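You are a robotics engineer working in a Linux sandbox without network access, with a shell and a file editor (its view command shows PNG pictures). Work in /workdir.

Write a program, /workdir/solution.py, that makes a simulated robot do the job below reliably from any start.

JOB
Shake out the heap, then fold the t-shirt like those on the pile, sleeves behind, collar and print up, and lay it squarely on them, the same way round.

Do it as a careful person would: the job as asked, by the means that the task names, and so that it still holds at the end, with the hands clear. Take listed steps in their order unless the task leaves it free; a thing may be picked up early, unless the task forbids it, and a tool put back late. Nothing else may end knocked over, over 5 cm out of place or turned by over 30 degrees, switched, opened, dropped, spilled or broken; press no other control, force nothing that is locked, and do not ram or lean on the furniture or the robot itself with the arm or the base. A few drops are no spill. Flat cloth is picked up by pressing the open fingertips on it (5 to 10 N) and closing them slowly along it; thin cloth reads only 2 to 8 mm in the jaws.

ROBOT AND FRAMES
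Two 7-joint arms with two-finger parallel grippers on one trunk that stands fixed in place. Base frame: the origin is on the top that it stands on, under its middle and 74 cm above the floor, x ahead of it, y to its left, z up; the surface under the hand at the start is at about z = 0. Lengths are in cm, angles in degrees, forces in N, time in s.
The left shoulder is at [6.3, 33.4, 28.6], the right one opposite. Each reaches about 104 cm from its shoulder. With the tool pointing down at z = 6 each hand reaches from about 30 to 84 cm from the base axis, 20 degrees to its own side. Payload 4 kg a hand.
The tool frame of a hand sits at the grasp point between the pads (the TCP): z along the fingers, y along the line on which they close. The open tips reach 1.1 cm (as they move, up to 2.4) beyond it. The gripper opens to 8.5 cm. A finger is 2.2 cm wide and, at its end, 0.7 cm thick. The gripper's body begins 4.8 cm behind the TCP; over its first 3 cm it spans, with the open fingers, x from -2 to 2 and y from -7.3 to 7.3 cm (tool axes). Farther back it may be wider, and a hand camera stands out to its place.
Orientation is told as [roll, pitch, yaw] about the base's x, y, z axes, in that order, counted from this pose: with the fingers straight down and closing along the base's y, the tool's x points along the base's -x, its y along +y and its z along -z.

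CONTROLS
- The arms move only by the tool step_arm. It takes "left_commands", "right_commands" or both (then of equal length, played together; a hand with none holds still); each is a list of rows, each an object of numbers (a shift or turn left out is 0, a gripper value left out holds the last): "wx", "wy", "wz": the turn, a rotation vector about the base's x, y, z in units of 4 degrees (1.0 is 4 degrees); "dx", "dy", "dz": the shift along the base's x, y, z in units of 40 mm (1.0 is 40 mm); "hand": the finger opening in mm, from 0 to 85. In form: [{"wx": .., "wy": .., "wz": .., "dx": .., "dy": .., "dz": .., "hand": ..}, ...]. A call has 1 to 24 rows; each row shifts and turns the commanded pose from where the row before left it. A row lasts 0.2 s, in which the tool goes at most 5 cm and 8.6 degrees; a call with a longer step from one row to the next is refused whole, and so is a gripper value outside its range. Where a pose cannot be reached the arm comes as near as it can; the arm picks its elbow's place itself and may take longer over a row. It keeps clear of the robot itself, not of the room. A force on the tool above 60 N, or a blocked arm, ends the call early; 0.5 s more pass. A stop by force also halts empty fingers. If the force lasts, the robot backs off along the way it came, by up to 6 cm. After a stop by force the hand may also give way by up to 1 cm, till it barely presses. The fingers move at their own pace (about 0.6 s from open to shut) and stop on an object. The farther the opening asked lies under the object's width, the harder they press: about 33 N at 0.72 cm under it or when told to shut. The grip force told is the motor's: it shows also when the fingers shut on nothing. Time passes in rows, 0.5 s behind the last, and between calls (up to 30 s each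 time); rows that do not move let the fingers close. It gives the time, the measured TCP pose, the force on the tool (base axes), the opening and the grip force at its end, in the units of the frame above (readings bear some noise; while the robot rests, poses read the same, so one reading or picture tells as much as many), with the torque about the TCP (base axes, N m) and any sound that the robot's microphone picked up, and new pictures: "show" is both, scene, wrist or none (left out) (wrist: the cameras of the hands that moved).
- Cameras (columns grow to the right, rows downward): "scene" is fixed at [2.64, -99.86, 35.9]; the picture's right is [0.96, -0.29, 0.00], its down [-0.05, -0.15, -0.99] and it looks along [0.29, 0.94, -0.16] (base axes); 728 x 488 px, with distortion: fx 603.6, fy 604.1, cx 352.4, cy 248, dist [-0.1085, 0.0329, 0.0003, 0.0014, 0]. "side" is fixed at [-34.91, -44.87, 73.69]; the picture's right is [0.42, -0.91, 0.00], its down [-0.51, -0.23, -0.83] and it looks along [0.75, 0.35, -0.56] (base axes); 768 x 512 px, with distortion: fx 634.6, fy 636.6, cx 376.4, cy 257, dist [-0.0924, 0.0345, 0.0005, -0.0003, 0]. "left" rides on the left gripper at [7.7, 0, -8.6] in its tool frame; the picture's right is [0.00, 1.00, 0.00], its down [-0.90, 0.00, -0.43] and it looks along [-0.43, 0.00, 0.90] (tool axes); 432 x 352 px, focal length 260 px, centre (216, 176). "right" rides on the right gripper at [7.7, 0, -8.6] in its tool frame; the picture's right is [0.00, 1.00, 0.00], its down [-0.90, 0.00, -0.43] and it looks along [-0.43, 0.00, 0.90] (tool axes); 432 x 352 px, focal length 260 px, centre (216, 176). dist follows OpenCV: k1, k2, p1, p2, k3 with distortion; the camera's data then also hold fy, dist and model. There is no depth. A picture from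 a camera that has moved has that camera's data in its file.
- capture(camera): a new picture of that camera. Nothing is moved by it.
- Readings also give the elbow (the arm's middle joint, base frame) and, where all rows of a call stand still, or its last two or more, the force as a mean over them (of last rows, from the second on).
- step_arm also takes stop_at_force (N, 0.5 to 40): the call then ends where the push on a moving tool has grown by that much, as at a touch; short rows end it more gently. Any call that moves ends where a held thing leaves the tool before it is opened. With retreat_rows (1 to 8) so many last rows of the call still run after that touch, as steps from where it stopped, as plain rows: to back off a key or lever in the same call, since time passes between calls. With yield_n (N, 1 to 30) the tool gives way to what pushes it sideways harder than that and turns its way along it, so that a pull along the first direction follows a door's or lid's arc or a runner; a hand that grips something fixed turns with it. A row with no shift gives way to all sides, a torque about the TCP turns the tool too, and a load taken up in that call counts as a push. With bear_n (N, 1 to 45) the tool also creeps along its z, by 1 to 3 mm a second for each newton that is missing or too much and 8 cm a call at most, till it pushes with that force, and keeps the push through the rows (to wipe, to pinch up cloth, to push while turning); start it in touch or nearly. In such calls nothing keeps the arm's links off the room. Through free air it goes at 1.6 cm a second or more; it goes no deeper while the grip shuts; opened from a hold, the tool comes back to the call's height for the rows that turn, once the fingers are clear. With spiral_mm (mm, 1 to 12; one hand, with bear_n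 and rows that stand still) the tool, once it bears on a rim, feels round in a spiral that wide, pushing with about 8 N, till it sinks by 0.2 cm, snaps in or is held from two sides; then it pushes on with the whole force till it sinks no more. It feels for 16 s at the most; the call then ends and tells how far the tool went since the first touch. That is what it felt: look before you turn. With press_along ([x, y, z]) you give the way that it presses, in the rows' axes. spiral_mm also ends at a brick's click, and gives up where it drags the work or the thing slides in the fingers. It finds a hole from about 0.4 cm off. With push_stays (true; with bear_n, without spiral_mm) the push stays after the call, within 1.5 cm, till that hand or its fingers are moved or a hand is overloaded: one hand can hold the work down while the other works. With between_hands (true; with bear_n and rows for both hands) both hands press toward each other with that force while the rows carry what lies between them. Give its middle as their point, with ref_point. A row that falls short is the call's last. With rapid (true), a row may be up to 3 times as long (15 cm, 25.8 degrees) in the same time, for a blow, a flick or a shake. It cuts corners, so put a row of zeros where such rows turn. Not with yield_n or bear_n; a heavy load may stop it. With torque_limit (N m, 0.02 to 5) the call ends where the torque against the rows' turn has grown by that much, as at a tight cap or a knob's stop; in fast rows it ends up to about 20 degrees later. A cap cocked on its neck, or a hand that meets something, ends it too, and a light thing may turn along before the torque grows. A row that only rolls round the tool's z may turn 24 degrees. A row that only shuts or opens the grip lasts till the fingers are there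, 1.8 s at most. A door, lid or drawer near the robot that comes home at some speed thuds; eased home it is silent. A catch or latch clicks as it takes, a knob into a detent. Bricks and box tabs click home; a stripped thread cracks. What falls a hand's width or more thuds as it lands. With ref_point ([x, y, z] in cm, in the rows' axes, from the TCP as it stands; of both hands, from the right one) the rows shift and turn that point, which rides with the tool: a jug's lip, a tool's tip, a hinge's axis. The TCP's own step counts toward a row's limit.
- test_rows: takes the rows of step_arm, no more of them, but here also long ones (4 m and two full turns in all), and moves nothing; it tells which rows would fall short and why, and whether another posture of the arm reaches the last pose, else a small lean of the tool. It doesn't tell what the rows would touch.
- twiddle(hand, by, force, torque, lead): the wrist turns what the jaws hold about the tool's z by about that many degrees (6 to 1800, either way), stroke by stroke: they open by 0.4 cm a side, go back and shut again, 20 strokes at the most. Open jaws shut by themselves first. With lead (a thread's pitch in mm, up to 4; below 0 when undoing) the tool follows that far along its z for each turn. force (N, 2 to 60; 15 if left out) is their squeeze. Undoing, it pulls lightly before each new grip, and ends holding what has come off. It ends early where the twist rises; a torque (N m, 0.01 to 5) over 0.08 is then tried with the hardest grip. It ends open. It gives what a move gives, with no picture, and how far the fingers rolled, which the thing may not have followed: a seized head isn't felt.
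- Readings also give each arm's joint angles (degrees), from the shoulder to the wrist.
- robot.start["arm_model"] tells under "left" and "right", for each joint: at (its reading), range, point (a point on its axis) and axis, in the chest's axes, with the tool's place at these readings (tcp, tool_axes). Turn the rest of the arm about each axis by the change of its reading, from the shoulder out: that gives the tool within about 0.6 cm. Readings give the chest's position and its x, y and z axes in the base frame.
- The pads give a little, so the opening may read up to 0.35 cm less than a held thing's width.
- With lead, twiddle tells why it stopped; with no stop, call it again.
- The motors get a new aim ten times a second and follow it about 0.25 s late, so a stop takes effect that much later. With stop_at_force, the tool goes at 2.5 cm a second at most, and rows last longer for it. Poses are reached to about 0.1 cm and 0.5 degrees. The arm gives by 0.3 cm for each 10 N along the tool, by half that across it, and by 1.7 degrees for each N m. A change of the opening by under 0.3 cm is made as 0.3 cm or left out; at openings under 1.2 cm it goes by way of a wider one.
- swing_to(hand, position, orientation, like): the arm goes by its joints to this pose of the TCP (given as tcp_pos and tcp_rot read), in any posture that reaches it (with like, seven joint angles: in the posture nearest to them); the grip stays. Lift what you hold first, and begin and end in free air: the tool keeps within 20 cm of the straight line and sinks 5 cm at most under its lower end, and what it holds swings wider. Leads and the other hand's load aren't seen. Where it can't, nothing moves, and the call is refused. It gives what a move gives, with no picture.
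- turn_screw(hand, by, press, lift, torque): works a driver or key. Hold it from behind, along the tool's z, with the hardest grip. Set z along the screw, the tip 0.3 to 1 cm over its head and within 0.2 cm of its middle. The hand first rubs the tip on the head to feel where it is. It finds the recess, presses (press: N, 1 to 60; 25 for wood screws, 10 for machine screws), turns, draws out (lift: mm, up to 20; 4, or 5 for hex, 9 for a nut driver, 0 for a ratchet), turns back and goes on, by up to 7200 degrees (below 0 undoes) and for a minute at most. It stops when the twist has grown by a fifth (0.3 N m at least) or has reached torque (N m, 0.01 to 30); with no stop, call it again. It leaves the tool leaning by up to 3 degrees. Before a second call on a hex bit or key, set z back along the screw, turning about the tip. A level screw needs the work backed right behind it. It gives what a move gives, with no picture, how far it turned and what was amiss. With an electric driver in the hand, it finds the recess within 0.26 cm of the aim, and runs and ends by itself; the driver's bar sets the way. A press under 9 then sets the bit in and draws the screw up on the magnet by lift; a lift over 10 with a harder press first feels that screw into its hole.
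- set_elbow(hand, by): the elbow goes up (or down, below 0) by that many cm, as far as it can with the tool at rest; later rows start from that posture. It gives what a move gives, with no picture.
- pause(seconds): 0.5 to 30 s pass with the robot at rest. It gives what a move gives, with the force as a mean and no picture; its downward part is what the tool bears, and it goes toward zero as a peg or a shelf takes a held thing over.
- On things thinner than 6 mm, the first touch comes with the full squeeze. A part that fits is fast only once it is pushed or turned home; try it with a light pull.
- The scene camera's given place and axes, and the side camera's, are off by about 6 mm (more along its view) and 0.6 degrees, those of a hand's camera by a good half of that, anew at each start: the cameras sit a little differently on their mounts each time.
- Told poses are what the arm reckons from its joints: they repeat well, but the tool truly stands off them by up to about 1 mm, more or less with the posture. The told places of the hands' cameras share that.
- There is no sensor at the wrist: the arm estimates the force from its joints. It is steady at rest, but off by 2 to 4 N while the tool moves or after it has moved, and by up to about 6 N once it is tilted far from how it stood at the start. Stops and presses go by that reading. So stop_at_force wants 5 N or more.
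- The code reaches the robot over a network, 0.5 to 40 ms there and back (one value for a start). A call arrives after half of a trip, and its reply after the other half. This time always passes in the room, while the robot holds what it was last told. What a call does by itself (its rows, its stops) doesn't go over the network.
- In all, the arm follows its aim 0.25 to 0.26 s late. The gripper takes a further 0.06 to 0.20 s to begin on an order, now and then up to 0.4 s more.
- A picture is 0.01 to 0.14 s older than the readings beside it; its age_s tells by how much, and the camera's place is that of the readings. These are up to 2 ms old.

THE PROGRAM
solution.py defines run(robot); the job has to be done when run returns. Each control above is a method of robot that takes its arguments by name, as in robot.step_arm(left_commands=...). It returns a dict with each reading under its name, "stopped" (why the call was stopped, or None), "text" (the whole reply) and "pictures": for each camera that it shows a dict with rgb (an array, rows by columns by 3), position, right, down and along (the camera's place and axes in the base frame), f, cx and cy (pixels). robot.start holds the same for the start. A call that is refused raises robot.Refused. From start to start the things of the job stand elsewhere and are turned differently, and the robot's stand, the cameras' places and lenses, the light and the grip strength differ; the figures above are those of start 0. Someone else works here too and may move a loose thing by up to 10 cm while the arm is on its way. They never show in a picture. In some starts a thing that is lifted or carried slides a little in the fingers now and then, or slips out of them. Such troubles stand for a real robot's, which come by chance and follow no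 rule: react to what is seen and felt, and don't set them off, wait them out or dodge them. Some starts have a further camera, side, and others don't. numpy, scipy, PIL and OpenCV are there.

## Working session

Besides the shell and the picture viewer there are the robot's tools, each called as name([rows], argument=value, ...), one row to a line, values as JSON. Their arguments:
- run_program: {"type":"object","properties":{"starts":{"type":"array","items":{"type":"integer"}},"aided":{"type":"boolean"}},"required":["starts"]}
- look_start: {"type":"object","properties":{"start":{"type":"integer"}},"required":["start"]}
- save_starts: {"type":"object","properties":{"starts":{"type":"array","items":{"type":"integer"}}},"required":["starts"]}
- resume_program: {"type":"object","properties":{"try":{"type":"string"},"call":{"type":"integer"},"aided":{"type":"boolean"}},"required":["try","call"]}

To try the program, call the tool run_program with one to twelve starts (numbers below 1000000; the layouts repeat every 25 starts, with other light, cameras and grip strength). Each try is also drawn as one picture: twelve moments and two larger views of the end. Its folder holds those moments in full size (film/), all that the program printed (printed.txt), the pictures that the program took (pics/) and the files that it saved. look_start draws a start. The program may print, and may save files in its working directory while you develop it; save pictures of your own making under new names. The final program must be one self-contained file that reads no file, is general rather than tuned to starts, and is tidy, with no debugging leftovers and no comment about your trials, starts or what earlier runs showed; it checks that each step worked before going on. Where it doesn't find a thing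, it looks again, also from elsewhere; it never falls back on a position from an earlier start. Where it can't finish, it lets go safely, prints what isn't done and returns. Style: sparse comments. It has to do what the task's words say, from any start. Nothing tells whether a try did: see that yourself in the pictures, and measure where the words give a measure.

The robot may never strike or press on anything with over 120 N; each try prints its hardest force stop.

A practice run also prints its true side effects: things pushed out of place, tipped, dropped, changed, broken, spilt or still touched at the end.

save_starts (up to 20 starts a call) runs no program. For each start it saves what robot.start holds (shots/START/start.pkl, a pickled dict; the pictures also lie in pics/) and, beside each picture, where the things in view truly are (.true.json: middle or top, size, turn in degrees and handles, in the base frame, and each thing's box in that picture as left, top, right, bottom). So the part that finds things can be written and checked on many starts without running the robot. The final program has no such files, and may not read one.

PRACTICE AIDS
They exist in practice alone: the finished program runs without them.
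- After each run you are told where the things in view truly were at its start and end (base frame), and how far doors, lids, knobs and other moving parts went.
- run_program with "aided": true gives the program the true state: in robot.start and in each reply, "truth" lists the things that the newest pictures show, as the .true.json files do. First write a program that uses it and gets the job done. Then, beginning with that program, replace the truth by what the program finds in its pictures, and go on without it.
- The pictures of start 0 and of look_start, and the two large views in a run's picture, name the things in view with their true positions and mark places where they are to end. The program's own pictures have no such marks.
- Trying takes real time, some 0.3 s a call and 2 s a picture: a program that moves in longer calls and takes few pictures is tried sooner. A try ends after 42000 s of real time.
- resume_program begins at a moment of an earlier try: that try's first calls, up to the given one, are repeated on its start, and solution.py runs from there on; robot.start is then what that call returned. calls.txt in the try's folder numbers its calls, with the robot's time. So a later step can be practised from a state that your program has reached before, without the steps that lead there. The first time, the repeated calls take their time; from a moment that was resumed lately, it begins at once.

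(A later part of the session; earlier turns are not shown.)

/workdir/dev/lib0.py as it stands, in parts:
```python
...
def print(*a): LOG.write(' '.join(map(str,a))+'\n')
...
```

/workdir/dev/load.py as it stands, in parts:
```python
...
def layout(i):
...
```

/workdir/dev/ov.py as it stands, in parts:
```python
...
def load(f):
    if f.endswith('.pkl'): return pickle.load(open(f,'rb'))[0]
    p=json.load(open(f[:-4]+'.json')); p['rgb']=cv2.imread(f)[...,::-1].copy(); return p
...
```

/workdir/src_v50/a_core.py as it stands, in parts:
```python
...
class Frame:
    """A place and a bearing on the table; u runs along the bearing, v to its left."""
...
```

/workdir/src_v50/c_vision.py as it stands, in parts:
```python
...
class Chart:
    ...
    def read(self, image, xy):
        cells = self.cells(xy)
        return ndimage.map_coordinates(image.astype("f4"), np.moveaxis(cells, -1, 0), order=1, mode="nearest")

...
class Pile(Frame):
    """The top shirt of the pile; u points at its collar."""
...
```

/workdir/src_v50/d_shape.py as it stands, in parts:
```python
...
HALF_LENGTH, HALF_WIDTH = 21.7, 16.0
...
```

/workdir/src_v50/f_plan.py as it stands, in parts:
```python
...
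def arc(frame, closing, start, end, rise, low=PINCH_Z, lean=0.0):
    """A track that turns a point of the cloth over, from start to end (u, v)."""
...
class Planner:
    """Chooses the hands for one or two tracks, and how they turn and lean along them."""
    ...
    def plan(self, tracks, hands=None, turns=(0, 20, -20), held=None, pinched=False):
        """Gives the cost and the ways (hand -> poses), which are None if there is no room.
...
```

```bash
cd /workdir; ls -la --time-style=full-iso runs/050_start900 runs/050_start911 | head -40; for d in runs/050_*; do stat -c '%y %n' $d/printed.txt; done; cat dev/endv.py
```

```text
runs/050_start900:
total 12684
drwxr-xr-x   4 agent agent    4096 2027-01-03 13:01:38.639010141 +0000 .
drwxr-xr-x 251 agent agent   12288 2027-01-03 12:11:22.786882937 +0000 ..
-rw-r--r--   1 agent agent    3862 1970-01-01 00:00:00.000000000 +0000 calls.txt
drwxr-xr-x   2 agent agent    4096 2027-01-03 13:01:38.543010137 +0000 film
-rw-r--r--   1 agent agent 1180431 1970-01-01 00:00:00.000000000 +0000 film.png
-rw-r--r--   1 agent agent   25767 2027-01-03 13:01:23.426168034 +0000 log.txt
-rw-r--r--   1 agent agent     170 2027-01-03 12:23:51.508659098 +0000 look_0.pkl
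-rw-r--r--   1 agent agent     170 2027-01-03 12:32:28.811360112 +0000 look_1.pkl
-rw-r--r--   1 agent agent     170 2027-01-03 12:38:55.525265451 +0000 look_2.pkl
-rw-r--r--   1 agent agent     170 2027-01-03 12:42:00.371006273 +0000 look_3.pkl
-rw-r--r--   1 agent agent     170 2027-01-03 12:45:26.709915118 +0000 look_4.pkl
-rw-r--r--   1 agent agent     170 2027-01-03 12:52:18.287155881 +0000 look_5.pkl
-rw-r--r--   1 agent agent     170 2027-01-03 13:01:16.005424087 +0000 look_e0.pkl
-rw-r--r--   1 agent agent     170 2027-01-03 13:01:19.108627406 +0000 look_e1.pkl
-rw-r--r--   1 agent agent     170 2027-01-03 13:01:23.426168034 +0000 look_e2.pkl
-rw-r--r--   1 agent agent     888 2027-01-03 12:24:02.314890438 +0000 move_0.pkl
-rw-r--r--   1 agent agent     983 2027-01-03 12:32:37.554056535 +0000 move_1.pkl
-rw-r--r--   1 agent agent     890 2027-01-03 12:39:03.635818882 +0000 move_2.pkl
-rw-r--r--   1 agent agent     891 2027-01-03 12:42:09.510710810 +0000 move_3.pkl
-rw-r--r--   1 agent agent     888 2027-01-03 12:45:34.902615108 +0000 move_4.pkl
-rw-r--r--   1 agent agent    2233 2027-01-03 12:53:25.688368440 +0000 move_5.pkl
drwxr-xr-x   2 agent agent    4096 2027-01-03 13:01:23.357275825 +0000 pics
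-rw-r--r--   1 agent agent     385 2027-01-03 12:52:29.038580701 +0000 pile.pkl
-rw-r--r--   1 agent agent       0 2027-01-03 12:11:04.021653719 +0000 printed.txt
-rw-r--r--   1 agent agent    2354 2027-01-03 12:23:51.508939409 +0000 shape_0.pkl
-rw-r--r--   1 agent agent    4483 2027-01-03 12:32:28.811442432 +0000 shape_1.pkl
-rw-r--r--   1 agent agent    4899 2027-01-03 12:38:55.525354451 +0000 shape_2.pkl
-rw-r--r--   1 agent agent    4406 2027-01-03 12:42:00.371094793 +0000 shape_3.pkl
-rw-r--r--   1 agent agent    3842 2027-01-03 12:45:26.710127888 +0000 shape_4.pkl
-rw-r--r--   1 agent agent    2498 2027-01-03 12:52:18.287269181 +0000 shape_5.pkl
-rw-r--r--   1 agent agent  103183 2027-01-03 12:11:03.673057080 +0000 solution.py
-rw-r--r--   1 agent agent  488999 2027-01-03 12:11:23.258158388 +0000 v000.pkl
-rw-r--r--   1 agent agent  211807 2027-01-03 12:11:23.894882984 +0000 v001.pkl
-rw-r--r--   1 agent agent  168823 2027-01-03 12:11:24.443337756 +0000 v002.pkl
-rw-r--r--   1 agent agent  544591 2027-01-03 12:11:25.473378773 +0000 v003.pkl
-rw-r--r--   1 agent agent  218906 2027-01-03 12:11:39.249368696 +0000 v004.pkl
-rw-r--r--   1 agent agent  201140 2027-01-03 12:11:40.855918415 +0000 v005.pkl
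-rw-r--r--   1 agent agent  217944 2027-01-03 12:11:41.394866111 +0000 v006.pkl
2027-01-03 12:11:04.021653719 +0000 runs/050_start900/printed.txt
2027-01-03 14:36:28.795250142 +0000 runs/050_start901/printed.txt
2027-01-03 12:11:20.227905741 +0000 runs/050_start902/printed.txt
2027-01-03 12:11:22.526882926 +0000 runs/050_start903/printed.txt
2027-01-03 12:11:23.134882952 +0000 runs/050_start904/printed.txt
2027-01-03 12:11:04.670882173 +0000 runs/050_start905/printed.txt
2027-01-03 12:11:04.546820625 +0000 runs/050_start906/printed.txt
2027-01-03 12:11:04.382882161 +0000 runs/050_start907/printed.txt
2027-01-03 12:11:21.556337191 +0000 runs/050_start908/printed.txt
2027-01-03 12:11:04.146882151 +0000 runs/050_start909/printed.txt
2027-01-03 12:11:04.747699939 +0000 runs/050_start910/printed.txt
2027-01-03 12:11:21.387629210 +0000 runs/050_start911/printed.txt
# endv.py RUN starts [letter]: crops of the slanted end views
exec(open('/workdir/dev/sheet.py').read().split("if __name__")[0])
a=sys.argv;ims=[];L=a[3] if len(a)>3 else 'e'
for n in a[2].split(','):
    d=f'/workdir/runs/{int(a[1]):03d}_start{n}'
    for k in '012':
        if not os.path.exists(f'{d}/look_{L}{k}.pkl'): continue
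        i,t,c=pickle.load(open(f'{d}/look_{L}{k}.pkl','rb'));pic=getview(d,i)[0]
        p=at(c,6);u,v=project(pic,p);kk=pic['f']*17/rays(pic,p)[2]
        M=np.array([[kk/130,0,u-kk],[0,kk/130,v-kk]],'f4')
        im=cv2.warpAffine(pic['rgb'][...,::-1],M,(260,260),flags=cv2.WARP_INVERSE_MAP|cv2.INTER_CUBIC)
        im=np.clip(im*(205/max(np.percentile(im,97),1)),0,255).astype('u1')
        cv2.putText(im,f'{n}:{L}{k}',(2,13),0,.45,(0,0,255),1);ims.append(im)
mont(ims,'/workdir/dev/a.png',6,260)
```

```bash
cd /workdir; for d in runs/050_*; do echo $d $(stat -c '%y' $d/log.txt | cut -c1-19) $(wc -l < $d/calls.txt); done; python3 dev/endv.py 50 900,902,903,904,905,906,907,908,909,910,911; df -h /workdir | tail -1
```

```text
runs/050_start900 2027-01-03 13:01:23 197
runs/050_start901 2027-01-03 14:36:28 750
runs/050_start902 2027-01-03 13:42:31 391
runs/050_start903 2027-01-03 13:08:28 247
runs/050_start904 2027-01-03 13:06:09 185
runs/050_start905 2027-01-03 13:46:12 389
runs/050_start906 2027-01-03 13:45:00 381
runs/050_start907 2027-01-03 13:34:36 390
runs/050_start908 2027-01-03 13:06:34 221
runs/050_start909 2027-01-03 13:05:54 234
runs/050_start910 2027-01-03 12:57:56 186
runs/050_start911 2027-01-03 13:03:27 206
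/dev/vda        252G  4.4G   77G   6% /
```

View /workdir/dev/a.png

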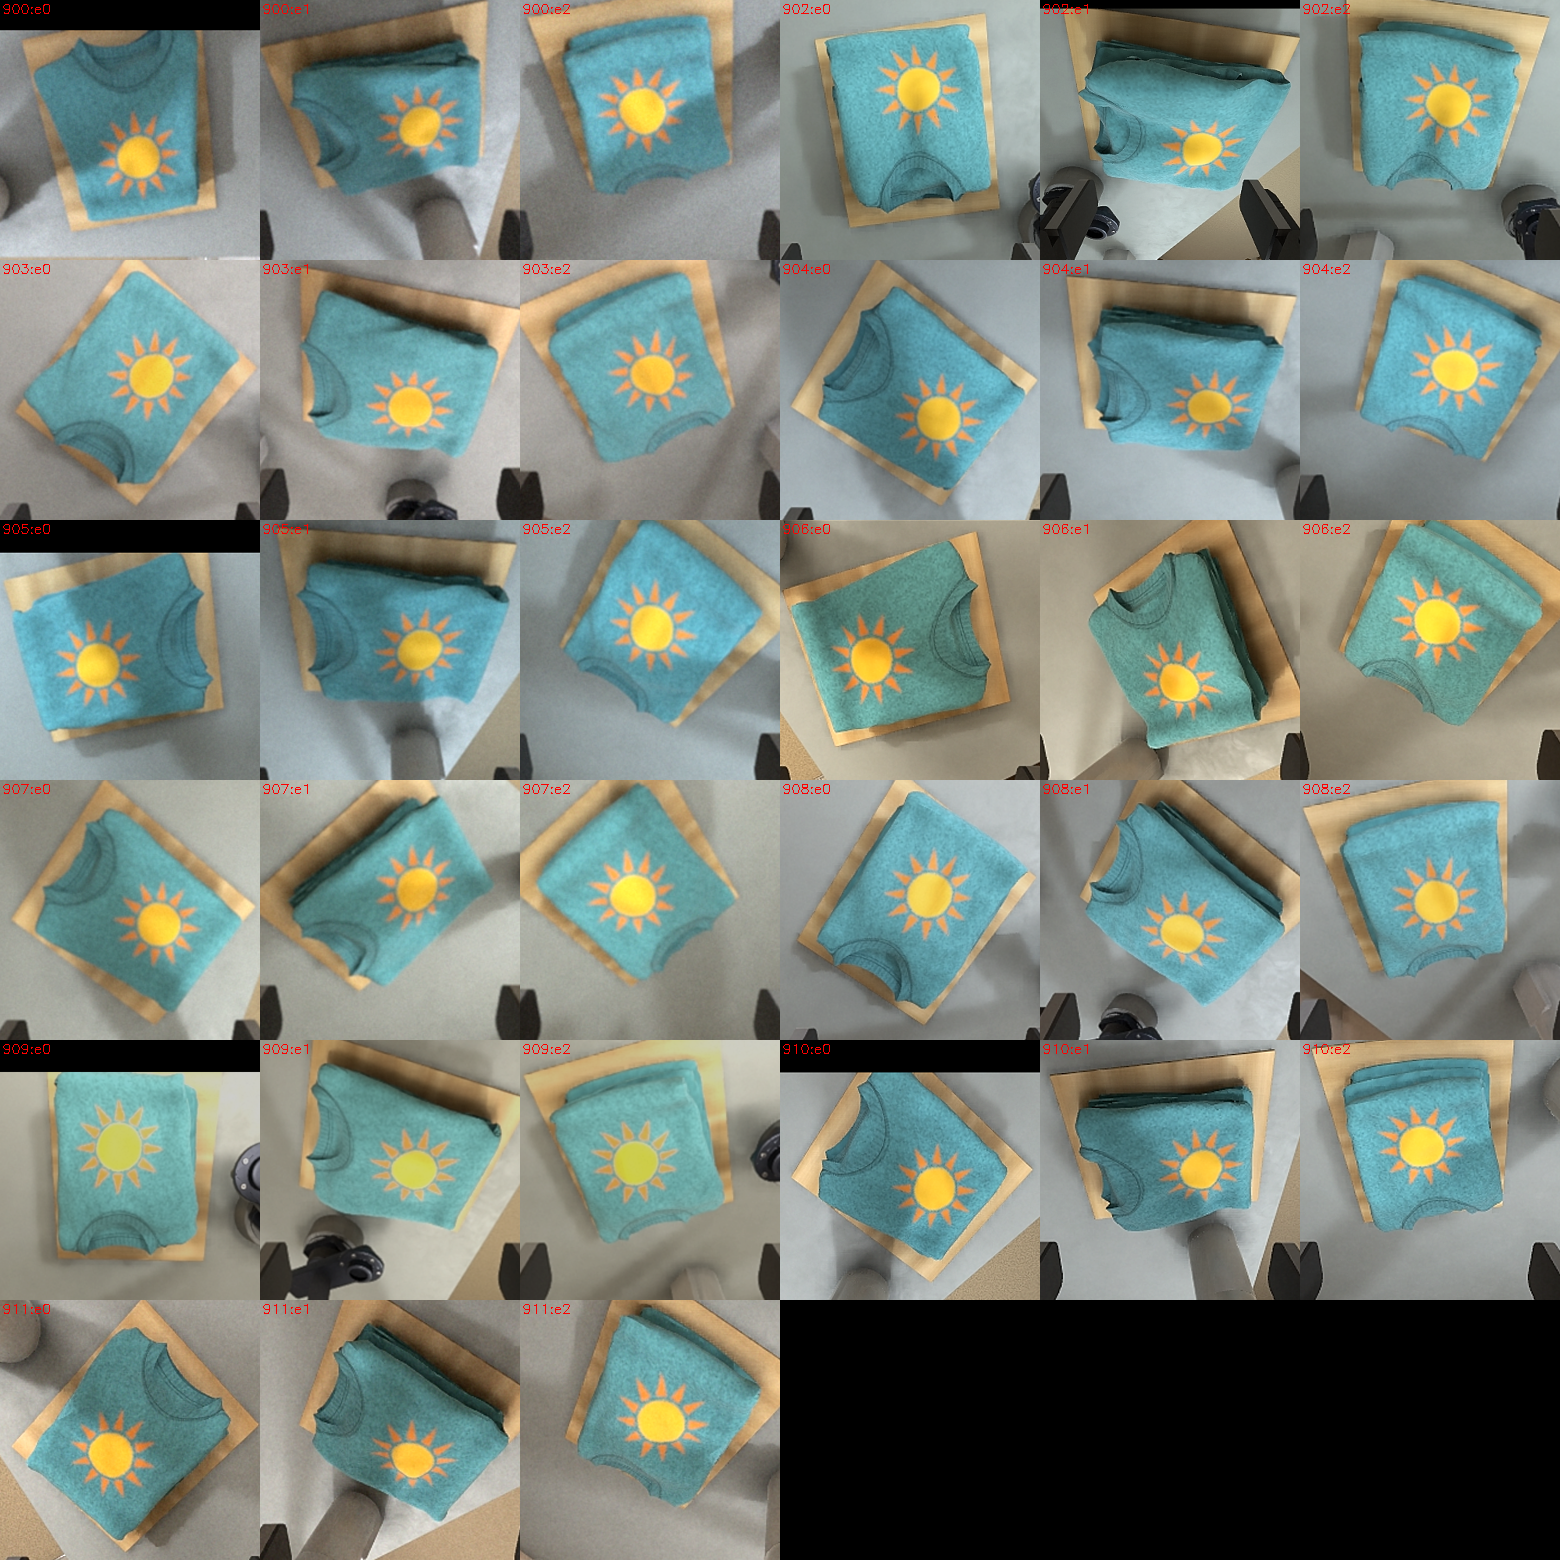

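```bash
cd /workdir; cat src/f_plan.py src/g_hands.py; cat dev/ed.py; cat build.sh; cat src/z_dev.py
```

```text
# ---------------------------------------------------------------- planning

PINCH_Z = 2.7
HOVER = 10.0
EASE = 1.5


def lifted(poses, by):
    return np.asarray(poses) + [0, 0, by, 0, 0, 0]


def track(frame, closing, *points):
    """Poses from points (u, v, z, lean toward the closing bearing) of a frame; closing counts from its u."""
    points = np.array([np.r_[p, 0][:4] for p in points], float)
    angle = frame.angle + closing
    return np.c_[frame.world(points[:, :2]), points[:, 2], np.full(len(points), angle + 90),
                 points[:, 3:] * heading(angle)]


def held_line(*stations):
    """Two tracks from stations (middle, bearing that the cloth faces, width, height) of a line between the hands."""
    return [np.array([pose(middle + side * width / 2 * heading(angle + 90), z, angle + 90)
                      for middle, angle, width, z in stations]) for side in (1, -1)]


def arc(frame, closing, start, end, rise, low=PINCH_Z, lean=0.0):
    """A track that turns a point of the cloth over, from start to end (u, v)."""
    start, end = np.array(start, float), np.array(end, float)
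    turn = np.radians([0, 30, 60, 90, 120, 150, 180])
    share = (1 - np.cos(turn)) / 2
    return track(frame, closing, *[(*(start + s * (end - start)), PINCH_Z + rise * np.sin(t) + s * (low - PINCH_Z), lean * s)
                                   for s, t in zip(share, turn)])


class Planner:
    """Chooses the hands for one or two tracks, and how they turn and lean along them."""

    LEANS = np.array(list(itertools.product((-30, -15, 0, 15, 30), (-45, -30, -15, 0, 15, 30, 45))), float)

    def __init__(self, room):
        self.room = room

    @staticmethod
    def shortage(room):
        return np.maximum(2.5 - room, 0) ** 2 + 60 * np.maximum(-room, 0) + 30 * (room < 0) + 300 * (room < -0.7)

    def leaned(self, hand, poses, turn, pinched, leans=LEANS):
        """Each pose with each lean: poses, costs, balls, joints. Both fingertips must be level where they pinch."""
        poses = np.repeat(poses[..., None, :], len(leans), -2)
        poses[..., 3] += turn
        side = np.moveaxis(heading(poses[..., 3]), 0, -1)
        poses[..., 4:] += leans[:, :1] * side + leans[:, 1:] * side[..., ::-1] * [-1, 1]
        room, balls, q = self.room.alone(hand, poses.reshape(-1, 6))
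        cost = (self.shortage(room) + (q[:, 3] / 45) ** 2).reshape(poses.shape[:-1]) + leans ** 2 @ [1 / 350, 1 / 1100]
        if pinched:
            cost[..., 0, :] += 1e3 * (leans[:, 1] != 0) + (leans[:, 0] / 15) ** 2
        return poses, cost, balls.reshape(*cost.shape, -1, 3), q.reshape(*cost.shape, 6)

    def rough(self, tracks):
        """A quick cost for each of many pairs of tracks."""
        cost = [np.min([self.leaned(h, tracks, turn, False, self.LEANS[3::7])[1].min(-1).sum(-1) for turn in (0, 180)], 0)
                for h in HANDS]
        return (cost[0] + cost[1][:, ::-1]).min(1)

    def changes(self, q):
        """What it costs to go from each lean to each, for every step of a track with these joint angles."""
        change = ((self.LEANS[:, None] - self.LEANS) ** 2).sum(-1) / 300
        roll = q[:-1, :, None, 3] - q[1:, None, :, 3]  # the arm would rather swing its elbow than roll its forearm
        return np.where(change > 3.1, 1e4, change) + (roll / 7) ** 2

    @staticmethod
    def smoothest(cost, changes):
        """The cheapest sequence of leans; cost has an axis for the steps and one for each hand."""
        totals = [cost[0]]
        for k, step in enumerate(cost[1:]):
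            total = totals[-1]
            for change in changes:
                total = (np.moveaxis(total, 0, -1)[..., None] + change[k]).min(-2)
            totals.append(total + step)
        path, extra = [], 0
        for k, total in reversed(list(enumerate(totals))):
            path.append(np.unravel_index((total + extra).argmin(), total.shape))
            extra = sum(np.ix_(*[change[k - 1][:, i] for change, i in zip(changes, path[-1])]))
        return totals[-1].min(), np.transpose(path[::-1])

    def plan(self, tracks, hands=None, turns=(0, 20, -20), held=None, pinched=False):
        """Gives the cost and the ways (hand -> poses), which are None if there is no room.

        With held (hand -> pose) the tracks go on from a grip that is already closed.
        """
        tracks = [np.vstack([lifted(t[0], 0 if held else HOVER), t, lifted(t[-1], HOVER * (t[-1, 2] < 15))]) for t in tracks]
        choices = []
        for order in [hands] if hands else itertools.permutations(HANDS, len(tracks)):
            options = []
            for hand, way in zip(order, tracks):
                options.append([])
                for angle in [wrap(held[hand][3] - way[0, 3])] if held else [t + flip for t in turns for flip in (0, 180)]:
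                    poses, cost, balls, q = self.leaned(hand, way, angle, pinched or not held)
                    options[-1].append((hand, poses, cost + (0 if held else (wrap(2 * angle) / 30) ** 2), balls, q))
            choices += [(sum(o[2].min(1).sum() for o in choice), choice) for choice in itertools.product(*options)]
        best = (900, None)
        for least, choice in sorted(choices, key=lambda c: c[0]):
            if least >= min(best[0], 400):
                break
            order, poses, costs, balls, joints = zip(*choice)
            cost = costs[0].copy() if len(order) == 1 else self.paired(costs, balls, best[0])
            if cost is None:
                continue
            cost[1] += cost[0]
            cost[-2] += cost[-1]
            total, picks = self.smoothest(cost[1:-1], [self.changes(q[1:-1]) for q in joints])
            ways = {h: p[1 + np.arange(len(i)), i] for h, p, i in zip(order, poses, picks)}
            whole = {h: np.vstack([lifted(w[0], 0 if held else HOVER), w]) for h, w in ways.items()}
            if total < best[0] and self.room.spare(in_rows(whole)) > -1.2:
                best = (total, ways)
        return best if best[1] else (np.inf, None)

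    def paired(self, costs, balls, most):
        """The costs of two hands' leans together, or None as soon as they are bound to exceed the most."""
        cost = costs[0][:, :, None] + costs[1][:, None]
        for k, (i, j) in enumerate(zip(costs[0] < 300, costs[1] < 300)):
            if not (i.any() and j.any()):
                return None
            cost[k][np.ix_(i, j)] += self.shortage(self.room.apart(balls[0][k, i], balls[1][k, j]))
            if cost[k].min() > 300 or cost.min((1, 2)).sum() >= most:
                return None
        return cost


# ---------------------------------------------------------------- handling cloth

class Hands:
    """Pinches, carries and lets go."""

    def __init__(self, rig, eyes):
        self.rig, self.eyes = rig, eyes

    def approach(self, ways, shape=None, opening=35):
        self.rig.bring({h: np.vstack([lifted(w[0], HOVER), w]) for h, w in in_rows(ways).items()}, opening)
        if shape:
            self.eyes.confirm(shape, ways)

    def pinch(self, ways, least=0.06):
        rig = self.rig
        down = in_rows({h: rig.from_here(h, w[0]) for h, w in ways.items()}, 2.5)
        rig.play({h: rig.rows(w) for h, w in down.items()}, stop_at_force=15)
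        if any(np.linalg.norm(rig.now(h)[:3] - w[0, :3]) > 2.5 for h, w in ways.items()):
            raise Trouble("a hand did not get down to the cloth")
        rig.play({h: [{}, {}, {"hand": 0}] for h in ways}, bear_n=7, press_along=[0, 0, -1])
        stalled = [h for h in ways if rig.squeeze(h) < 15]
        if stalled:  # jaws that have stalled on the cloth take a new order to squeeze it
            rig.play({h: [{"hand": 3.1}, {"hand": 0}] for h in stalled})
        self.check(ways, least)

    def check(self, hands, least=0.06):
        for hand in hands:
            if self.rig.width(hand) < least:
                raise Trouble(f"the {hand} hand holds too little cloth")

    def carry(self, ways, part=slice(1, None), step=4.8):
        self.rig.follow({h: w[part] for h, w in ways.items()}, step)

    def turn_over(self, ways, step):
        """Turns cloth over along arcs; lays it back if a hand loses it on the way up."""
        self.pinch(ways)
        for k in (1, 2):
            self.carry(ways, slice(k, k + 1), step)
            if not all(map(self.rig.holds, ways)):
                self.carry({h: [*w[k - 1:0:-1], lifted(w[0], 1)] for h, w in ways.items()}, slice(None), step)
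                self.release(ways)
                raise Trouble("the cloth slipped out")
        self.carry(ways, slice(3, None), step)
        self.release(ways)

    def stretch(self, most):
        """Draws the hands apart till the cloth is taut, and eases it again."""
        left, right = (self.rig.now(h)[:2] for h in HANDS)
        gain = (most - np.linalg.norm(left - right)) / 2
        out = {h: s * np.r_[unit(left - right), 0, 0, 0, 0] for h, s in zip(HANDS, (1, -1))}
        if gain > 0.5:
            ways = in_rows({h: [self.rig.now(h), self.rig.now(h) + gain * d] for h, d in out.items()}, 1.0)
            if self.rig.play({h: self.rig.rows(w) for h, w in ways.items()}, stop_at_force=7):
                self.rig.follow({h: self.rig.now(h) - EASE * d for h, d in out.items()})

    def shake(self):
        rows = [{"dz": z} for z in (-1.8, 0, 1.8, 0)] * 2
        self.rig.play({h: rows for h in HANDS}, rapid=True)

    def release(self, hands, opening=30, away=None):
        self.rig.play({h: [{"hand": opening}] for h in hands})
        self.rig.follow(away or {h: lifted(self.rig.now(h), HOVER) for h in hands})

    def let_go(self):
        """Sets down whatever the hands hold, opens them and lifts them clear."""
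        rig = self.rig
        rig.settle()
        holding = [h for h in HANDS if rig.holds(h)]
        drop = min([rig.now(h)[2] - 6 for h in holding], default=0)
        for drop in np.arange(drop, 2, -4):
            ways = in_rows({h: [rig.now(h), lifted(rig.now(h), -drop * (h in holding))] for h in HANDS}, 2.0)
            if rig.room.spare(ways) > -1.5:
                rig.play({h: rig.rows(ways[h]) for h in holding}, stop_at_force=10)
                break
        shut = [h for h in HANDS if rig.width(h) < 2.5 or h in holding]
        if shut:
            rig.play({h: [{"hand": max(35, 10 * rig.width(h) + 20)}] for h in shut})
        low = [h for h in HANDS if rig.now(h)[2] < 12]
        if low:
            rig.play({h: [{"dz": 0.8}] * 3 for h in low})
def sub(f,a,b):
    f='/workdir/src/'+f if '/' not in f else f
    s=open(f).read();assert s.count(a)==1,(f,a,s.count(a));open(f,'w').write(s.replace(a,b,1))
def cut(f,a,b,new):
    f='/workdir/src/'+f if '/' not in f else f
    s=open(f).read();i=s.index(a);j=s.index(b,i) if b else len(s);open(f,'w').write(s[:i]+new+s[j:])
#!/bin/bash
cd /workdir; cat src/[a-y]_*.py src/z_dev.py "$@" > solution.py; python3 -m py_compile solution.py; date


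# ---- development only
import os, sys, time, pickle, traceback
INRUN = 'runs' in os.getcwd()
LOG = open('log.txt', 'w', buffering=1) if INRUN else sys.stdout
START = int(os.getcwd().split('start')[-1].split('_')[0]) if INRUN and 'start' in os.getcwd() else 0
T0 = time.time()
np.set_printoptions(precision=1, suppress=True, linewidth=200)
def log(*a): LOG.write(' '.join(map(str, a)) + '\n')
class Spy:
    def __init__(s, robot): s.r = robot; s.start = robot.start; s.Refused = robot.Refused; s.n = 0; s.truth = {}; s.note(robot.start)
    def note(s, r):
        for t in r.get('truth') or []:
            if 'own_corners' in t: s.truth = t
    def __getattr__(s, name):
        def call(**kw):
            r = getattr(s.r, name)(**kw); s.n += 1; s.note(r)
            who = [f.name for f in traceback.extract_stack()[:-1] if f.name not in ('play', 'follow', 'call', '<module>')][-3:]
            if 'left_tcp_pos' in r and name != 'capture':
                n = max([len(v) for v in kw.values() if isinstance(v, list)] + [0])
                hs = [h for h in HANDS if h + '_commands' in kw or kw.get('hand') == h]
                log(f"#{s.n} [{time.time()-T0:.0f}s t={r['t']:.1f}] {name}/{n} {'>'.join(who)} {r['stopped'] or ''} " + ' | '.join(
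                    f"{h[0]} {np.round(r[h+'_tcp_pos'],1).tolist()} F{r[h+'_force']} w{r[h+'_width']}/{r[h+'_finger_force']} q{np.round(r[h+'_joint angles']).astype(int).tolist()}" for h in hs))
            else: log(f"#{s.n} {name} {kw.get('camera','')} {'>'.join(who)}", r.get('text', '').replace('\n', ' ')[:400] if name == 'test_rows' else '')
            return r
        return call
def dump(name, obj): pickle.dump(obj, open(name + '.pkl', 'wb'))
_View_init = View.__init__
VIEWS = []
def _view_init(self, pic, room, poses, own=None):
    _View_init(self, pic, room, poses, own)
    self.id = len(VIEWS); VIEWS.append(1)
    if INRUN:
        q = {k: v for k, v in pic.items() if k != 'rgb'}
        dump(f'v{self.id:03d}', (q, cv2.imencode('.png', pic['rgb'])[1], poses, own, (room.table.centre, room.table.angle)))
View.__init__ = _view_init
def _wrap(cls, name, after):
    f = getattr(cls, name)
    def g(self, *a, **k):
        r = f(self, *a, **k); after(self, r, *a); return r
    g.__name__ = name; setattr(cls, name, g)
LOOKS = []
def _looked(job, s):
    t = job.rig.robot.truth; n = len(LOOKS); LOOKS.append(1)
    log('LOOK', n, f'area {s.area:.0f} sun {s.chart.area(s.sun):.0f} at', s.centre, 'views', len(s.chart.views), 'edges', [(round(float(e.promise), 1), round(float(e.width)), bool(e.whole_hem)) for e in s.edges[:2]], 'open', t.get('lies_open'), 'top', t.get('top_z'))
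    if INRUN: dump(f'look_{n}', (s.chart.views[0].id, t, s.centre)); dump(f'shape_{n}', (s.outline, [v.id for v in s.chart.views], len(job.history)))
def _sp(job, s, *a):
    if s: log('SPREAD', sorted(s.folded), s.frame.centre, round(s.frame.angle), f'misfit {s.misfit:.2f} missing {s.missing:.1f} beyond {s.beyond:.1f} hem {s.hem.min():.1f}..{s.hem.max():.1f} sides', [np.percentile(v, [0, 50, 100]).round(1).tolist() for v in s.sides.values()])
def _ap(hands, r, ways, *a):
    log('MOVE', JOB[0].history[-1], {h[0]: (w[0, :4].round(1).tolist(), w[-1, :3].round(1).tolist()) for h, w in ways.items()})
    if INRUN: dump(f'move_{len(LOOKS)-1}', (JOB[0].history[-1], ways))
JOB = []
_wrap(Job, 'find_shirt', _looked); _wrap(Job, 'spread', _sp); _wrap(Hands, 'approach', _ap)
_wrap(Job, '__init__', lambda j, r, *a: (JOB.append(j), log('TABLE', j.room.table.centre, j.room.table.angle)))
_wrap(Job, 'find_pile', lambda j, r: (log('PILE', j.room.pile.centre, np.array([j.room.pile.angle, j.room.pile.length, j.room.pile.width, j.room.pile.top])), INRUN and dump('pile', vars(j.room.pile))))
_wrap(Places, 'best', lambda p, r, *a: log('FRAME', r and (r[0].centre, r[0].angle, round(p.costs[p.frames.index(r[0])]))))
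def _hb(j, r, s):
    if j.halved and s.sun.any():
        b, size = box_of(s.chart.xy[s.mask], j.frame.angle + 180); log('HALVED', r and (r.centre, round(r.angle, 1)), 'box', (b.centre, round(b.angle)), np.r_[size, 100 * s.area / size.prod()], b.local(s.chart.middle(s.sun)))
_wrap(Job, 'halved_box', _hb)
_wrap(Survey, 'change', lambda s, r, e: log('SURVEY over', np.subtract(s.reach, e.reach), 'shift', r[1], 'bare', np.array(e.reach), e.sun))
_isneat = Job.is_neat
Job.is_neat = lambda j, *a: _isneat(*a)
_wrap(Job, 'is_neat', lambda j, r, *a: (log('NEAT', r), after(j)))
_step = Job.step
def _logged_step(job, *a):
    try: return _step(job, *a)
    except (Trouble, job.rig.robot.Refused) as e:
        log('TROUBLE', e, '<', '<'.join(f.name for f in traceback.extract_tb(e.__traceback__)[:1:-1] if f.name != 'g')); raise
Job.step = _logged_step
_run = run
def run(robot):
    robot = Spy(robot)
    try: _run(robot)
    except Exception: log('CRASH', traceback.format_exc()); raise
    log('HISTORY', JOB[0].history)
ENDS = []
def after(job):
    pile = job.room.pile; c = 'efghijkl'[len(ENDS)]; ENDS.append(1)
    for k, sl in enumerate([(0, 0), .55 * pile.v, .55 * pile.u]):
        try: v = job.eyes.look_at(at(pile.centre, 5), 45 - 5 * (k > 0), sl)
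        except Trouble: continue
        log('END', v.id, job.rig.robot.truth)
        if INRUN: dump(f'look_{c}{k}', (v.id, job.rig.robot.truth, pile.centre))
```

```bash
cd /workdir; python3 dev/story.py 50 901 | cut -c1-200 | head -70; cat dev/fake.py | head -80
```

```text
901 |0:A304 F28,0,285 tips |1:A937/s16 F28,0,285 tips |2:A950/s16 draw |3:A946/s18 F28,0,285 tips |4:A1012/s6 F28,0,285 tips |5:A1006 F34,-6,165 tips |6:A1186/s36 F37,-6,150 hem |7:A1384 S[] side1 |8:
# dry run without the simulator: python3 dev/fake.py START [v]
import sys,pickle,json,glob,numpy as np
N=int(sys.argv[1]);src=open('/workdir/solution.py').read().replace("if INRUN and 'start' in os.getcwd() else 0",f"if 0 else {N}").replace("def dump(name, obj): pickle","def dump(name, obj): return\ndef dump2(name, obj): pickle")
exec(compile(src,'solution.py','exec'))
if len(sys.argv)<3:
    _log=log
    def log(*a):
        if not str(a[0]).startswith('#'): _log(*a)
def disc(c,r): return np.array(c)+r*heading(np.arange(0,360,15)).T
class Fake:
    class Refused(Exception): pass
    def __init__(s):
        s.start=pickle.load(open(f'/workdir/shots/{N%25}/start.pkl','rb'));s.s=dict(s.start);s.s['stopped']=None;s.n=0
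        T=[t for f in glob.glob(f'/workdir/shots/{N%25}/pics/*.true.json') for t in json.load(open(f))['things'] if 'own_corners' in t][0]
        c=np.array(T['own_corners'])[2:,:2];s.F=Frame(c.mean(0),bearing(c[0]-c[1])+90);s.poly=[(0,12.3),(6,7),(9.5,0),(8,-9),(0,-12.3),(-6,-6),(-8,2),(-5,9)]
        f=f'/workdir/runs/010_start{N%25}/layout.pkl';s.pile=Pile(*pickle.load(open(f,'rb'))[2]) if os.path.exists(f) else Pile((-20,-15),-45,21,18,4);s.folded=set();s.seam=False;s.stacked=False
    def step_arm(s,**kw):
        for h in HANDS:
            rows=kw.get(h+'_commands',[]);assert len(rows)<=24
            for r in rows:
                d=np.array([r.get(k,0) for k in('dx','dy','dz')])*4;w=np.array([r.get(k,0) for k in('wx','wy','wz')])*4
                assert kw.get('rapid') or (np.linalg.norm(d)<=5 and np.linalg.norm(w)<=8.6),(d,w)
                s.s[h+'_tcp_pos']=list(s.s[h+'_tcp_pos']+d);s.s[h+'_tcp_rot']=list((Rotation.from_rotvec(w,degrees=True)*Rotation.from_euler('xyz',s.s[h+'_tcp_rot'],degrees=True)).as_euler('xyz',degrees=True))
                if 'hand' in r: s.s[h+'_width']=max(r['hand']/10,.6);s.s[h+'_finger_force']=30*(r['hand']==0)
        return dict(s.s)
    def pause(s,**k): return dict(s.s)
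    set_elbow=swing_to=pause
    def test_rows(s,**k): return {}
    def capture(s,camera):
        if camera not in HANDS: return {'pictures':s.start['pictures']}
        R=Rotation.from_euler('xyz',s.s[camera+'_tcp_rot'],degrees=True).as_matrix()@DOWN_POSE
        p=dict(position=s.s[camera+'_tcp_pos']+R@CAMERA_AT,right=R@CAMERA_AXES[0],down=R@CAMERA_AXES[1],along=R@CAMERA_AXES[2],f=260,cx=216,cy=176)
        im=np.full((352,432,3),140,'u1');y,x=np.mgrid[:352,:432];d=((x-216)/260)[...,None]*p['right']+((y-176)/260)[...,None]*p['down']+p['along']
        def fill(F,o,z,col):
            uv=F.local(p['position']+d*((z-p['position'][2])/np.minimum(d[...,2:],-1e-3)));m=np.zeros((800,800),'u1');cv2.fillPoly(m,[(np.array(o)*10+400).astype('i4')],1)
            im[cv2.remap(m,(uv[...,0]*10+400).astype('f4'),(uv[...,1]*10+400).astype('f4'),0)>0]=col
        if not s.stacked: fill(s.F,s.poly,.4,(60,140,140))
        if getattr(s,'sun',0) and not s.stacked: fill(s.F,disc((7,0),3.5),.4,(230,190,50))
        if s.seam: fill(s.F,mirrored([(-11.2,15.5),(-10.9,15.5)]),.4,(40,100,100))
        z=7 if s.stacked else 4;fill(s.pile,mirrored([(-10.5,8.8),(10.5,8.8)]),z,(60,140,140));fill(s.pile,disc((-4,0),3),z,(230,190,50));p['rgb']=im
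        return {'pictures':{camera:p}}
Rig.safe_rows=lambda r,h,w:len(w[h])-1;Rig.unwind=lambda r,h:0
FK=Fake();LAST=[0]
_wrap(Job,'expect',lambda j,r,f,*a:LAST.__setitem__(0,f))
def _rel(hands,r,ways,*a):
    j=JOB[0];m=j.history[-1];s=FK;s.seam=False
    if m=='draw':
        w=list(ways.values())[0];P=s.F.world(s.poly);d=np.linalg.norm(P-w[0,:2],axis=1);P=P+np.clip(1.1-d/25,.15,1)[:,None]*(w[-1,:2]-w[0,:2]);s.F=Frame(P.mean(0),0);s.poly=cv2.convexHull(s.F.local(P).astype('f4'))[:,0]
    if m=='tips': s.F=LAST[0];s.poly=mirrored([(-13,16),(11,16),(17,23.5)]);s.seam=True
    if m=='hem': s.F=LAST[0];s.folded=set()
    if m.startswith('side'): s.folded.add(int(m[5:]))
    if m=='hem' or m.startswith('side'): s.poly=np.vstack([(np.array([(-21.7,9.2),(20,9.2),NECK,(19.8,0)] if k in s.folded else PATTERN[:3]+[(10,20),(14.5,18)]+PATTERN[4:])*[1,k])[::k] for k in(1,-1)])
    if m=='half': s.F=Frame(s.F.world((-1,0)),s.F.angle+180);s.poly=mirrored([(-.5,9.2),(20,9.2),NECK,(19.8,0)]);s.sun=True
    if m=='stack': s.stacked=True
    if m=='off': s.stacked=False;s.sun=0;s.F=Frame(j.places.middle,20);s.poly=[(0,12.3),(6,7),(9.5,0),(8,-9),(0,-12.3),(-6,-6),(-8,2),(-5,9)]
_wrap(Hands,'release',_rel);MOST_MOVES=22;after=lambda j:0
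run(FK);print(N,f'{time.time()-T0:.0f}s')
```

```bash
cd /workdir; python3 dev/story.py 50 901 | tr '|' '\n' | cut -c1-170; grep -n "TABLE\|PILE" runs/050_start901/log.txt | head -3; grep -A2 "^LOOK \(9\|10\|11\|12\|19\|20\|21\|22\) " runs/050_start901/log.txt | grep -v '^#' | cut -c1-220; cat dev/load.py
```

```text
901 
0:A304 F28,0,285 tips 
1:A937/s16 F28,0,285 tips 
2:A950/s16 draw 
3:A946/s18 F28,0,285 tips 
4:A1012/s6 F28,0,285 tips 
5:A1006 F34,-6,165 tips 
6:A1186/s36 F37,-6,150 hem 
7:A1384 S[] side1 
8:A1052 S[1] side-1 
9:A723 S[-1,1] half 
10:A386/s40 F34,-6,165 tips 
11:A410/s17 F43,-9,135 tips 
12:A479/s37 F34,-6,165 tips 
13:A1013 F37,-6,150 hem 
14:A1078 F28,0,285 tips 
15:A1017 F37,-6,150 hem 
16:A1418/s47 S[] F43,-9,135 hem 
17:A1316 S[] side1 
18:A1049 S[1] side-1 
19:A720 S[-1,1] half 
20:A385/s36 F34,-6,165 tips 
21:A713/s12 F37,-6,150 hem 
22:A1421 S[] side1 
23:A1058 S[1] side-1 
24:A715 S[-1,1] !no room for arms 
25:A666 S[-1,1] !no room for arms 
26:A684 S[-1,1] !no room for arms 
27:A685 S[-1,1] !no room for arms 
28:A685 F34,-6,165 tips [#582 stop] 
29:A743 F37,-6,150 hem 
30:A1086 F34,-6,165 tips 
31:A1353 S[] F37,-6,150 hem 
32:A1434 S[] side1 
33:A1092 S[1] side-1 
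34:A695 S[-1,1] half 
35:A338/s25 stack w0.73/0.6
1:TABLE [11.7 58.4] 45.0
16:PILE [ 28.1 -40.6] [39.1 22.3 18.4  4.6]
835:PILE [ 28.2 -40.1] [39.5 22.3 18.5  4.3]
LOOK 9 area 723 sun 0 at [38.3 -6.1] views 1 edges [(6.9, 15, False), (6.4, 16, False)] open None top None
SPREAD [-1, 1] [38.3 -6.1] 145 misfit 0.23 missing 0.9 beyond 0.6 hem -0.1..0.6 sides [[-0.3, -0.0, 0.1], [-0.8, 0.0, 0.3]]
--
LOOK 10 area 386 sun 40 at [ 48.3 -12.3] views 1 edges [(2.5, 20, False), (2.3, 17, False)] open None top None
HALVED None box (array([ 48.7, -12.4]), 322) [21.5 20.2 88.9] [-3.6 -0.6]
FRAME (array([34., -6.]), 165.0, 509)
--
LOOK 11 area 410 sun 17 at [21.3 -0.9] views 1 edges [(5.2, 30, False), (4.6, 24, False)] open None top None
FRAME (array([43., -9.]), 135.0, 461)
--
LOOK 12 area 479 sun 37 at [ 51.  -17.3] views 1 edges [(5.3, 35, False), (4.4, 33, False)] open None top None
FRAME (array([34., -6.]), 165.0, 509)
--
LOOK 19 area 720 sun 0 at [ 43.9 -10.2] views 1 edges [(7.3, 14, False), (7.2, 31, True)] open None top None
SPREAD [-1, 1] [ 44.4 -10.7] 137 misfit 0.42 missing 0.8 beyond 0.6 hem -1.8..-1.4 sides [[-0.5, 0.5, 0.8], [-0.8, 0.4, 0.9]]
--
LOOK 20 area 385 sun 36 at [ 52.4 -19.8] views 1 edges [(2.4, 20, False), (2.2, 23, False)] open None top None
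HALVED None box (array([ 53.4, -19.5]), 315) [22.  20.3 86.4] [-2.7 -0.2]
FRAME (array([34., -6.]), 165.0, 509)
--
LOOK 21 area 713 sun 12 at [27.8  0.6] views 1 edges [(8.8, 30, False), (6.6, 18, False)] open None top None
FRAME (array([37., -6.]), 150.0, 395)
--
LOOK 22 area 1421 sun 0 at [38.5 -6.7] views 2 edges [(14.0, 29, True), (11.2, 32, True)] open None top None
SPREAD [] [39.  -6.6] 224 misfit 0.41 missing 1.8 beyond 1.1 hem -0.8..-0.4 sides [[-0.6, -0.2, 0.1], [-1.1, -0.5, 0.1]]
import pickle,time,sys,json,glob,os
for f in sorted(glob.glob('/workdir/src/[a-y]_*.py')): exec(compile(open(f).read(),f,'exec'))
sys.path.insert(0,'/workdir/dev');from mont import mont
np.set_printoptions(precision=1, suppress=True, linewidth=200)
TB=pickle.load(open('/workdir/dev/tables.pkl','rb'))
def layout(i):
    s=pickle.load(open(f'/workdir/shots/{i}/start.pkl','rb'));T=Table(*TB[i]);room=Room(s,T)
    pile=Pile((-22,-14),-45,21,17.6,4.);heap=None
    f=f'/workdir/runs/010_start{i}/layout.pkl'
    if os.path.exists(f): pile=Pile(*pickle.load(open(f,'rb'))[2])
    for f in glob.glob(f'/workdir/shots/{i}/pics/*.true.json'):
        for t in json.load(open(f))['things']:
            if 'folded' in t['name'] and t['centre'][2]>3: pile=Pile(t['centre'],t['yaw']+90,21,17.6,4.)
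            if 'own_corners' in t: heap=t
    room.pile=pile
    return s,room,heap
```

```bash
cd /workdir; grep -v '^#' runs/050_start901/log.txt | grep -A14 "^LOOK 23 " | cut -c1-200; grep -n "#582" runs/050_start901/log.txt | cut -c1-250; cat > dev/t_collar.py <<'E'
exec(open('/workdir/dev/load.py').read())
s,room,heap=layout(1);room.pile=Pile((28.1,-40.6),39.1,22.3,18.4,4.6);P=Planner(room)
F=Frame((39,-6.6),224)
for du in (0,1,2,3):
  for v in (7.2,6,5,8):
    line = HALF_LENGTH - 22.3 - 0.6
    out=[]
    for rise in (15,11):
      for turns in ((0,20,-20),(40,-40),(60,-60,90)):
        t=[arc(F,180,(18.3-du,k*v),(2*line-18.3+du,k*v),rise,4.5,20) for k in (1,-1)]
        out.append(P.plan(t,turns=turns)[0])
    print(du,v,np.array(out))
E
python3 dev/t_collar.py
```

```text
LOOK 23 area 1058 sun 0 at [36.5 -4.2] views 1 edges [(10.6, 32, False), (8.9, 22, False)] open None top None
SPREAD [1] [39.8 -7.5] 220 misfit 0.40 missing 1.2 beyond 1.1 hem -1.0..0.6 sides [[-1.2, -0.4, 0.1], [-0.7, -0.3, -0.1]]
MOVE side -1 {'l': ([45.0, 15.9, 2.7, 580.3], [53.1, 6.3, 3.3]), 'r': ([17.5, -3.6, 2.7, 400.3], [27.7, -15.6, 3.3])}
LOOK 24 area 715 sun 0 at [39.  -6.6] views 1 edges [(7.3, 16, False)] open None top None
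SPREAD [-1, 1] [39.  -6.6] 222 misfit 0.23 missing 0.7 beyond 0.6 hem -0.5..0.6 sides [[-0.5, -0.1, 0.0], [-0.7, -0.1, 0.2]]
TROUBLE no room for the arms < plan<turn_over<fold_collar<fold
LOOK 25 area 666 sun 0 at [38.9 -6.3] views 2 edges [(7.2, 15, False)] open None top None
SPREAD [-1, 1] [39.7 -6.1] 221 misfit 0.47 missing 1.3 beyond 0.9 hem -1.3..-0.4 sides [[-1.3, -0.9, -0.6], [-0.6, -0.2, 0.0]]
TROUBLE no room for the arms < plan<turn_over<fold_collar<fold
LOOK 26 area 684 sun 0 at [39.  -6.6] views 1 edges [(6.8, 15, False), (4.4, 39, False)] open None top None
SPREAD [-1, 1] [39.3 -6.3] 223 misfit 0.34 missing 1.3 beyond 0.5 hem -1.4..-0.2 sides [[-0.9, -0.2, -0.2], [-1.3, -0.3, 0.1]]
TROUBLE no room for the arms < plan<turn_over<fold_collar<fold
LOOK 27 area 685 sun 0 at [39.  -6.6] views 1 edges [(6.6, 15, False), (4.2, 40, False)] open None top None
SPREAD [-1, 1] [39.3 -6.3] 223 misfit 0.34 missing 1.2 beyond 0.5 hem -1.4..-0.2 sides [[-0.9, -0.2, -0.2], [-1.2, -0.3, 0.1]]
TROUBLE no room for the arms < plan<turn_over<fold_collar<fold
673:#582 [7105s t=1270.6] step_arm/5 step>shake_out>pinch stopped in row 5 (right hand): the force on the tool changed by as much as was asked; the commanded pose now lies on the row's line, as far along as the tool got l [50.3, 9.9, 2.9] F[-0.9, 0.1
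0 7.2 [138.1 203.6 387.5 137.6 203.8 393.4]
0 6 [249.  215.3 801.8 248.5 216.  805.2]
0 5 [280.8 385.9   inf 276.2 387.2   inf]
0 8 [112.6 192.6 367.4 113.1 192.6 369.4]
1 7.2 [ 79.8 185.6 356.5  79.2 185.9 359.9]
1 6 [104.  201.1 387.  104.1 201.8 387. ]
1 5 [131.  293.9   inf 128.3 295.3   inf]
1 8 [ 70.8 179.2 338.9  71.1 179.2 340.8]
2 7.2 [ 69.1 175.2 344.4  67.5 176.4 349.1]
2 6 [ 92.7 191.7 371.5  92.7 190.8 371.6]
2 5 [115.4 209.4 518.4 115.1 210.1 518.4]
2 8 [ 60.4 163.7 326.8  60.1 164.5 328.2]
3 7.2 [ 55.4 158.3 333.6  55.6 159.2 334.5]
3 6 [ 74.1 176.2 354.9  74.8 176.  355.9]
3 5 [100.6 199.4 379.6  98.7 199.3 380. ]
3 8 [ 44.9 154.4 320.6  45.2 155.2 321. ]
```

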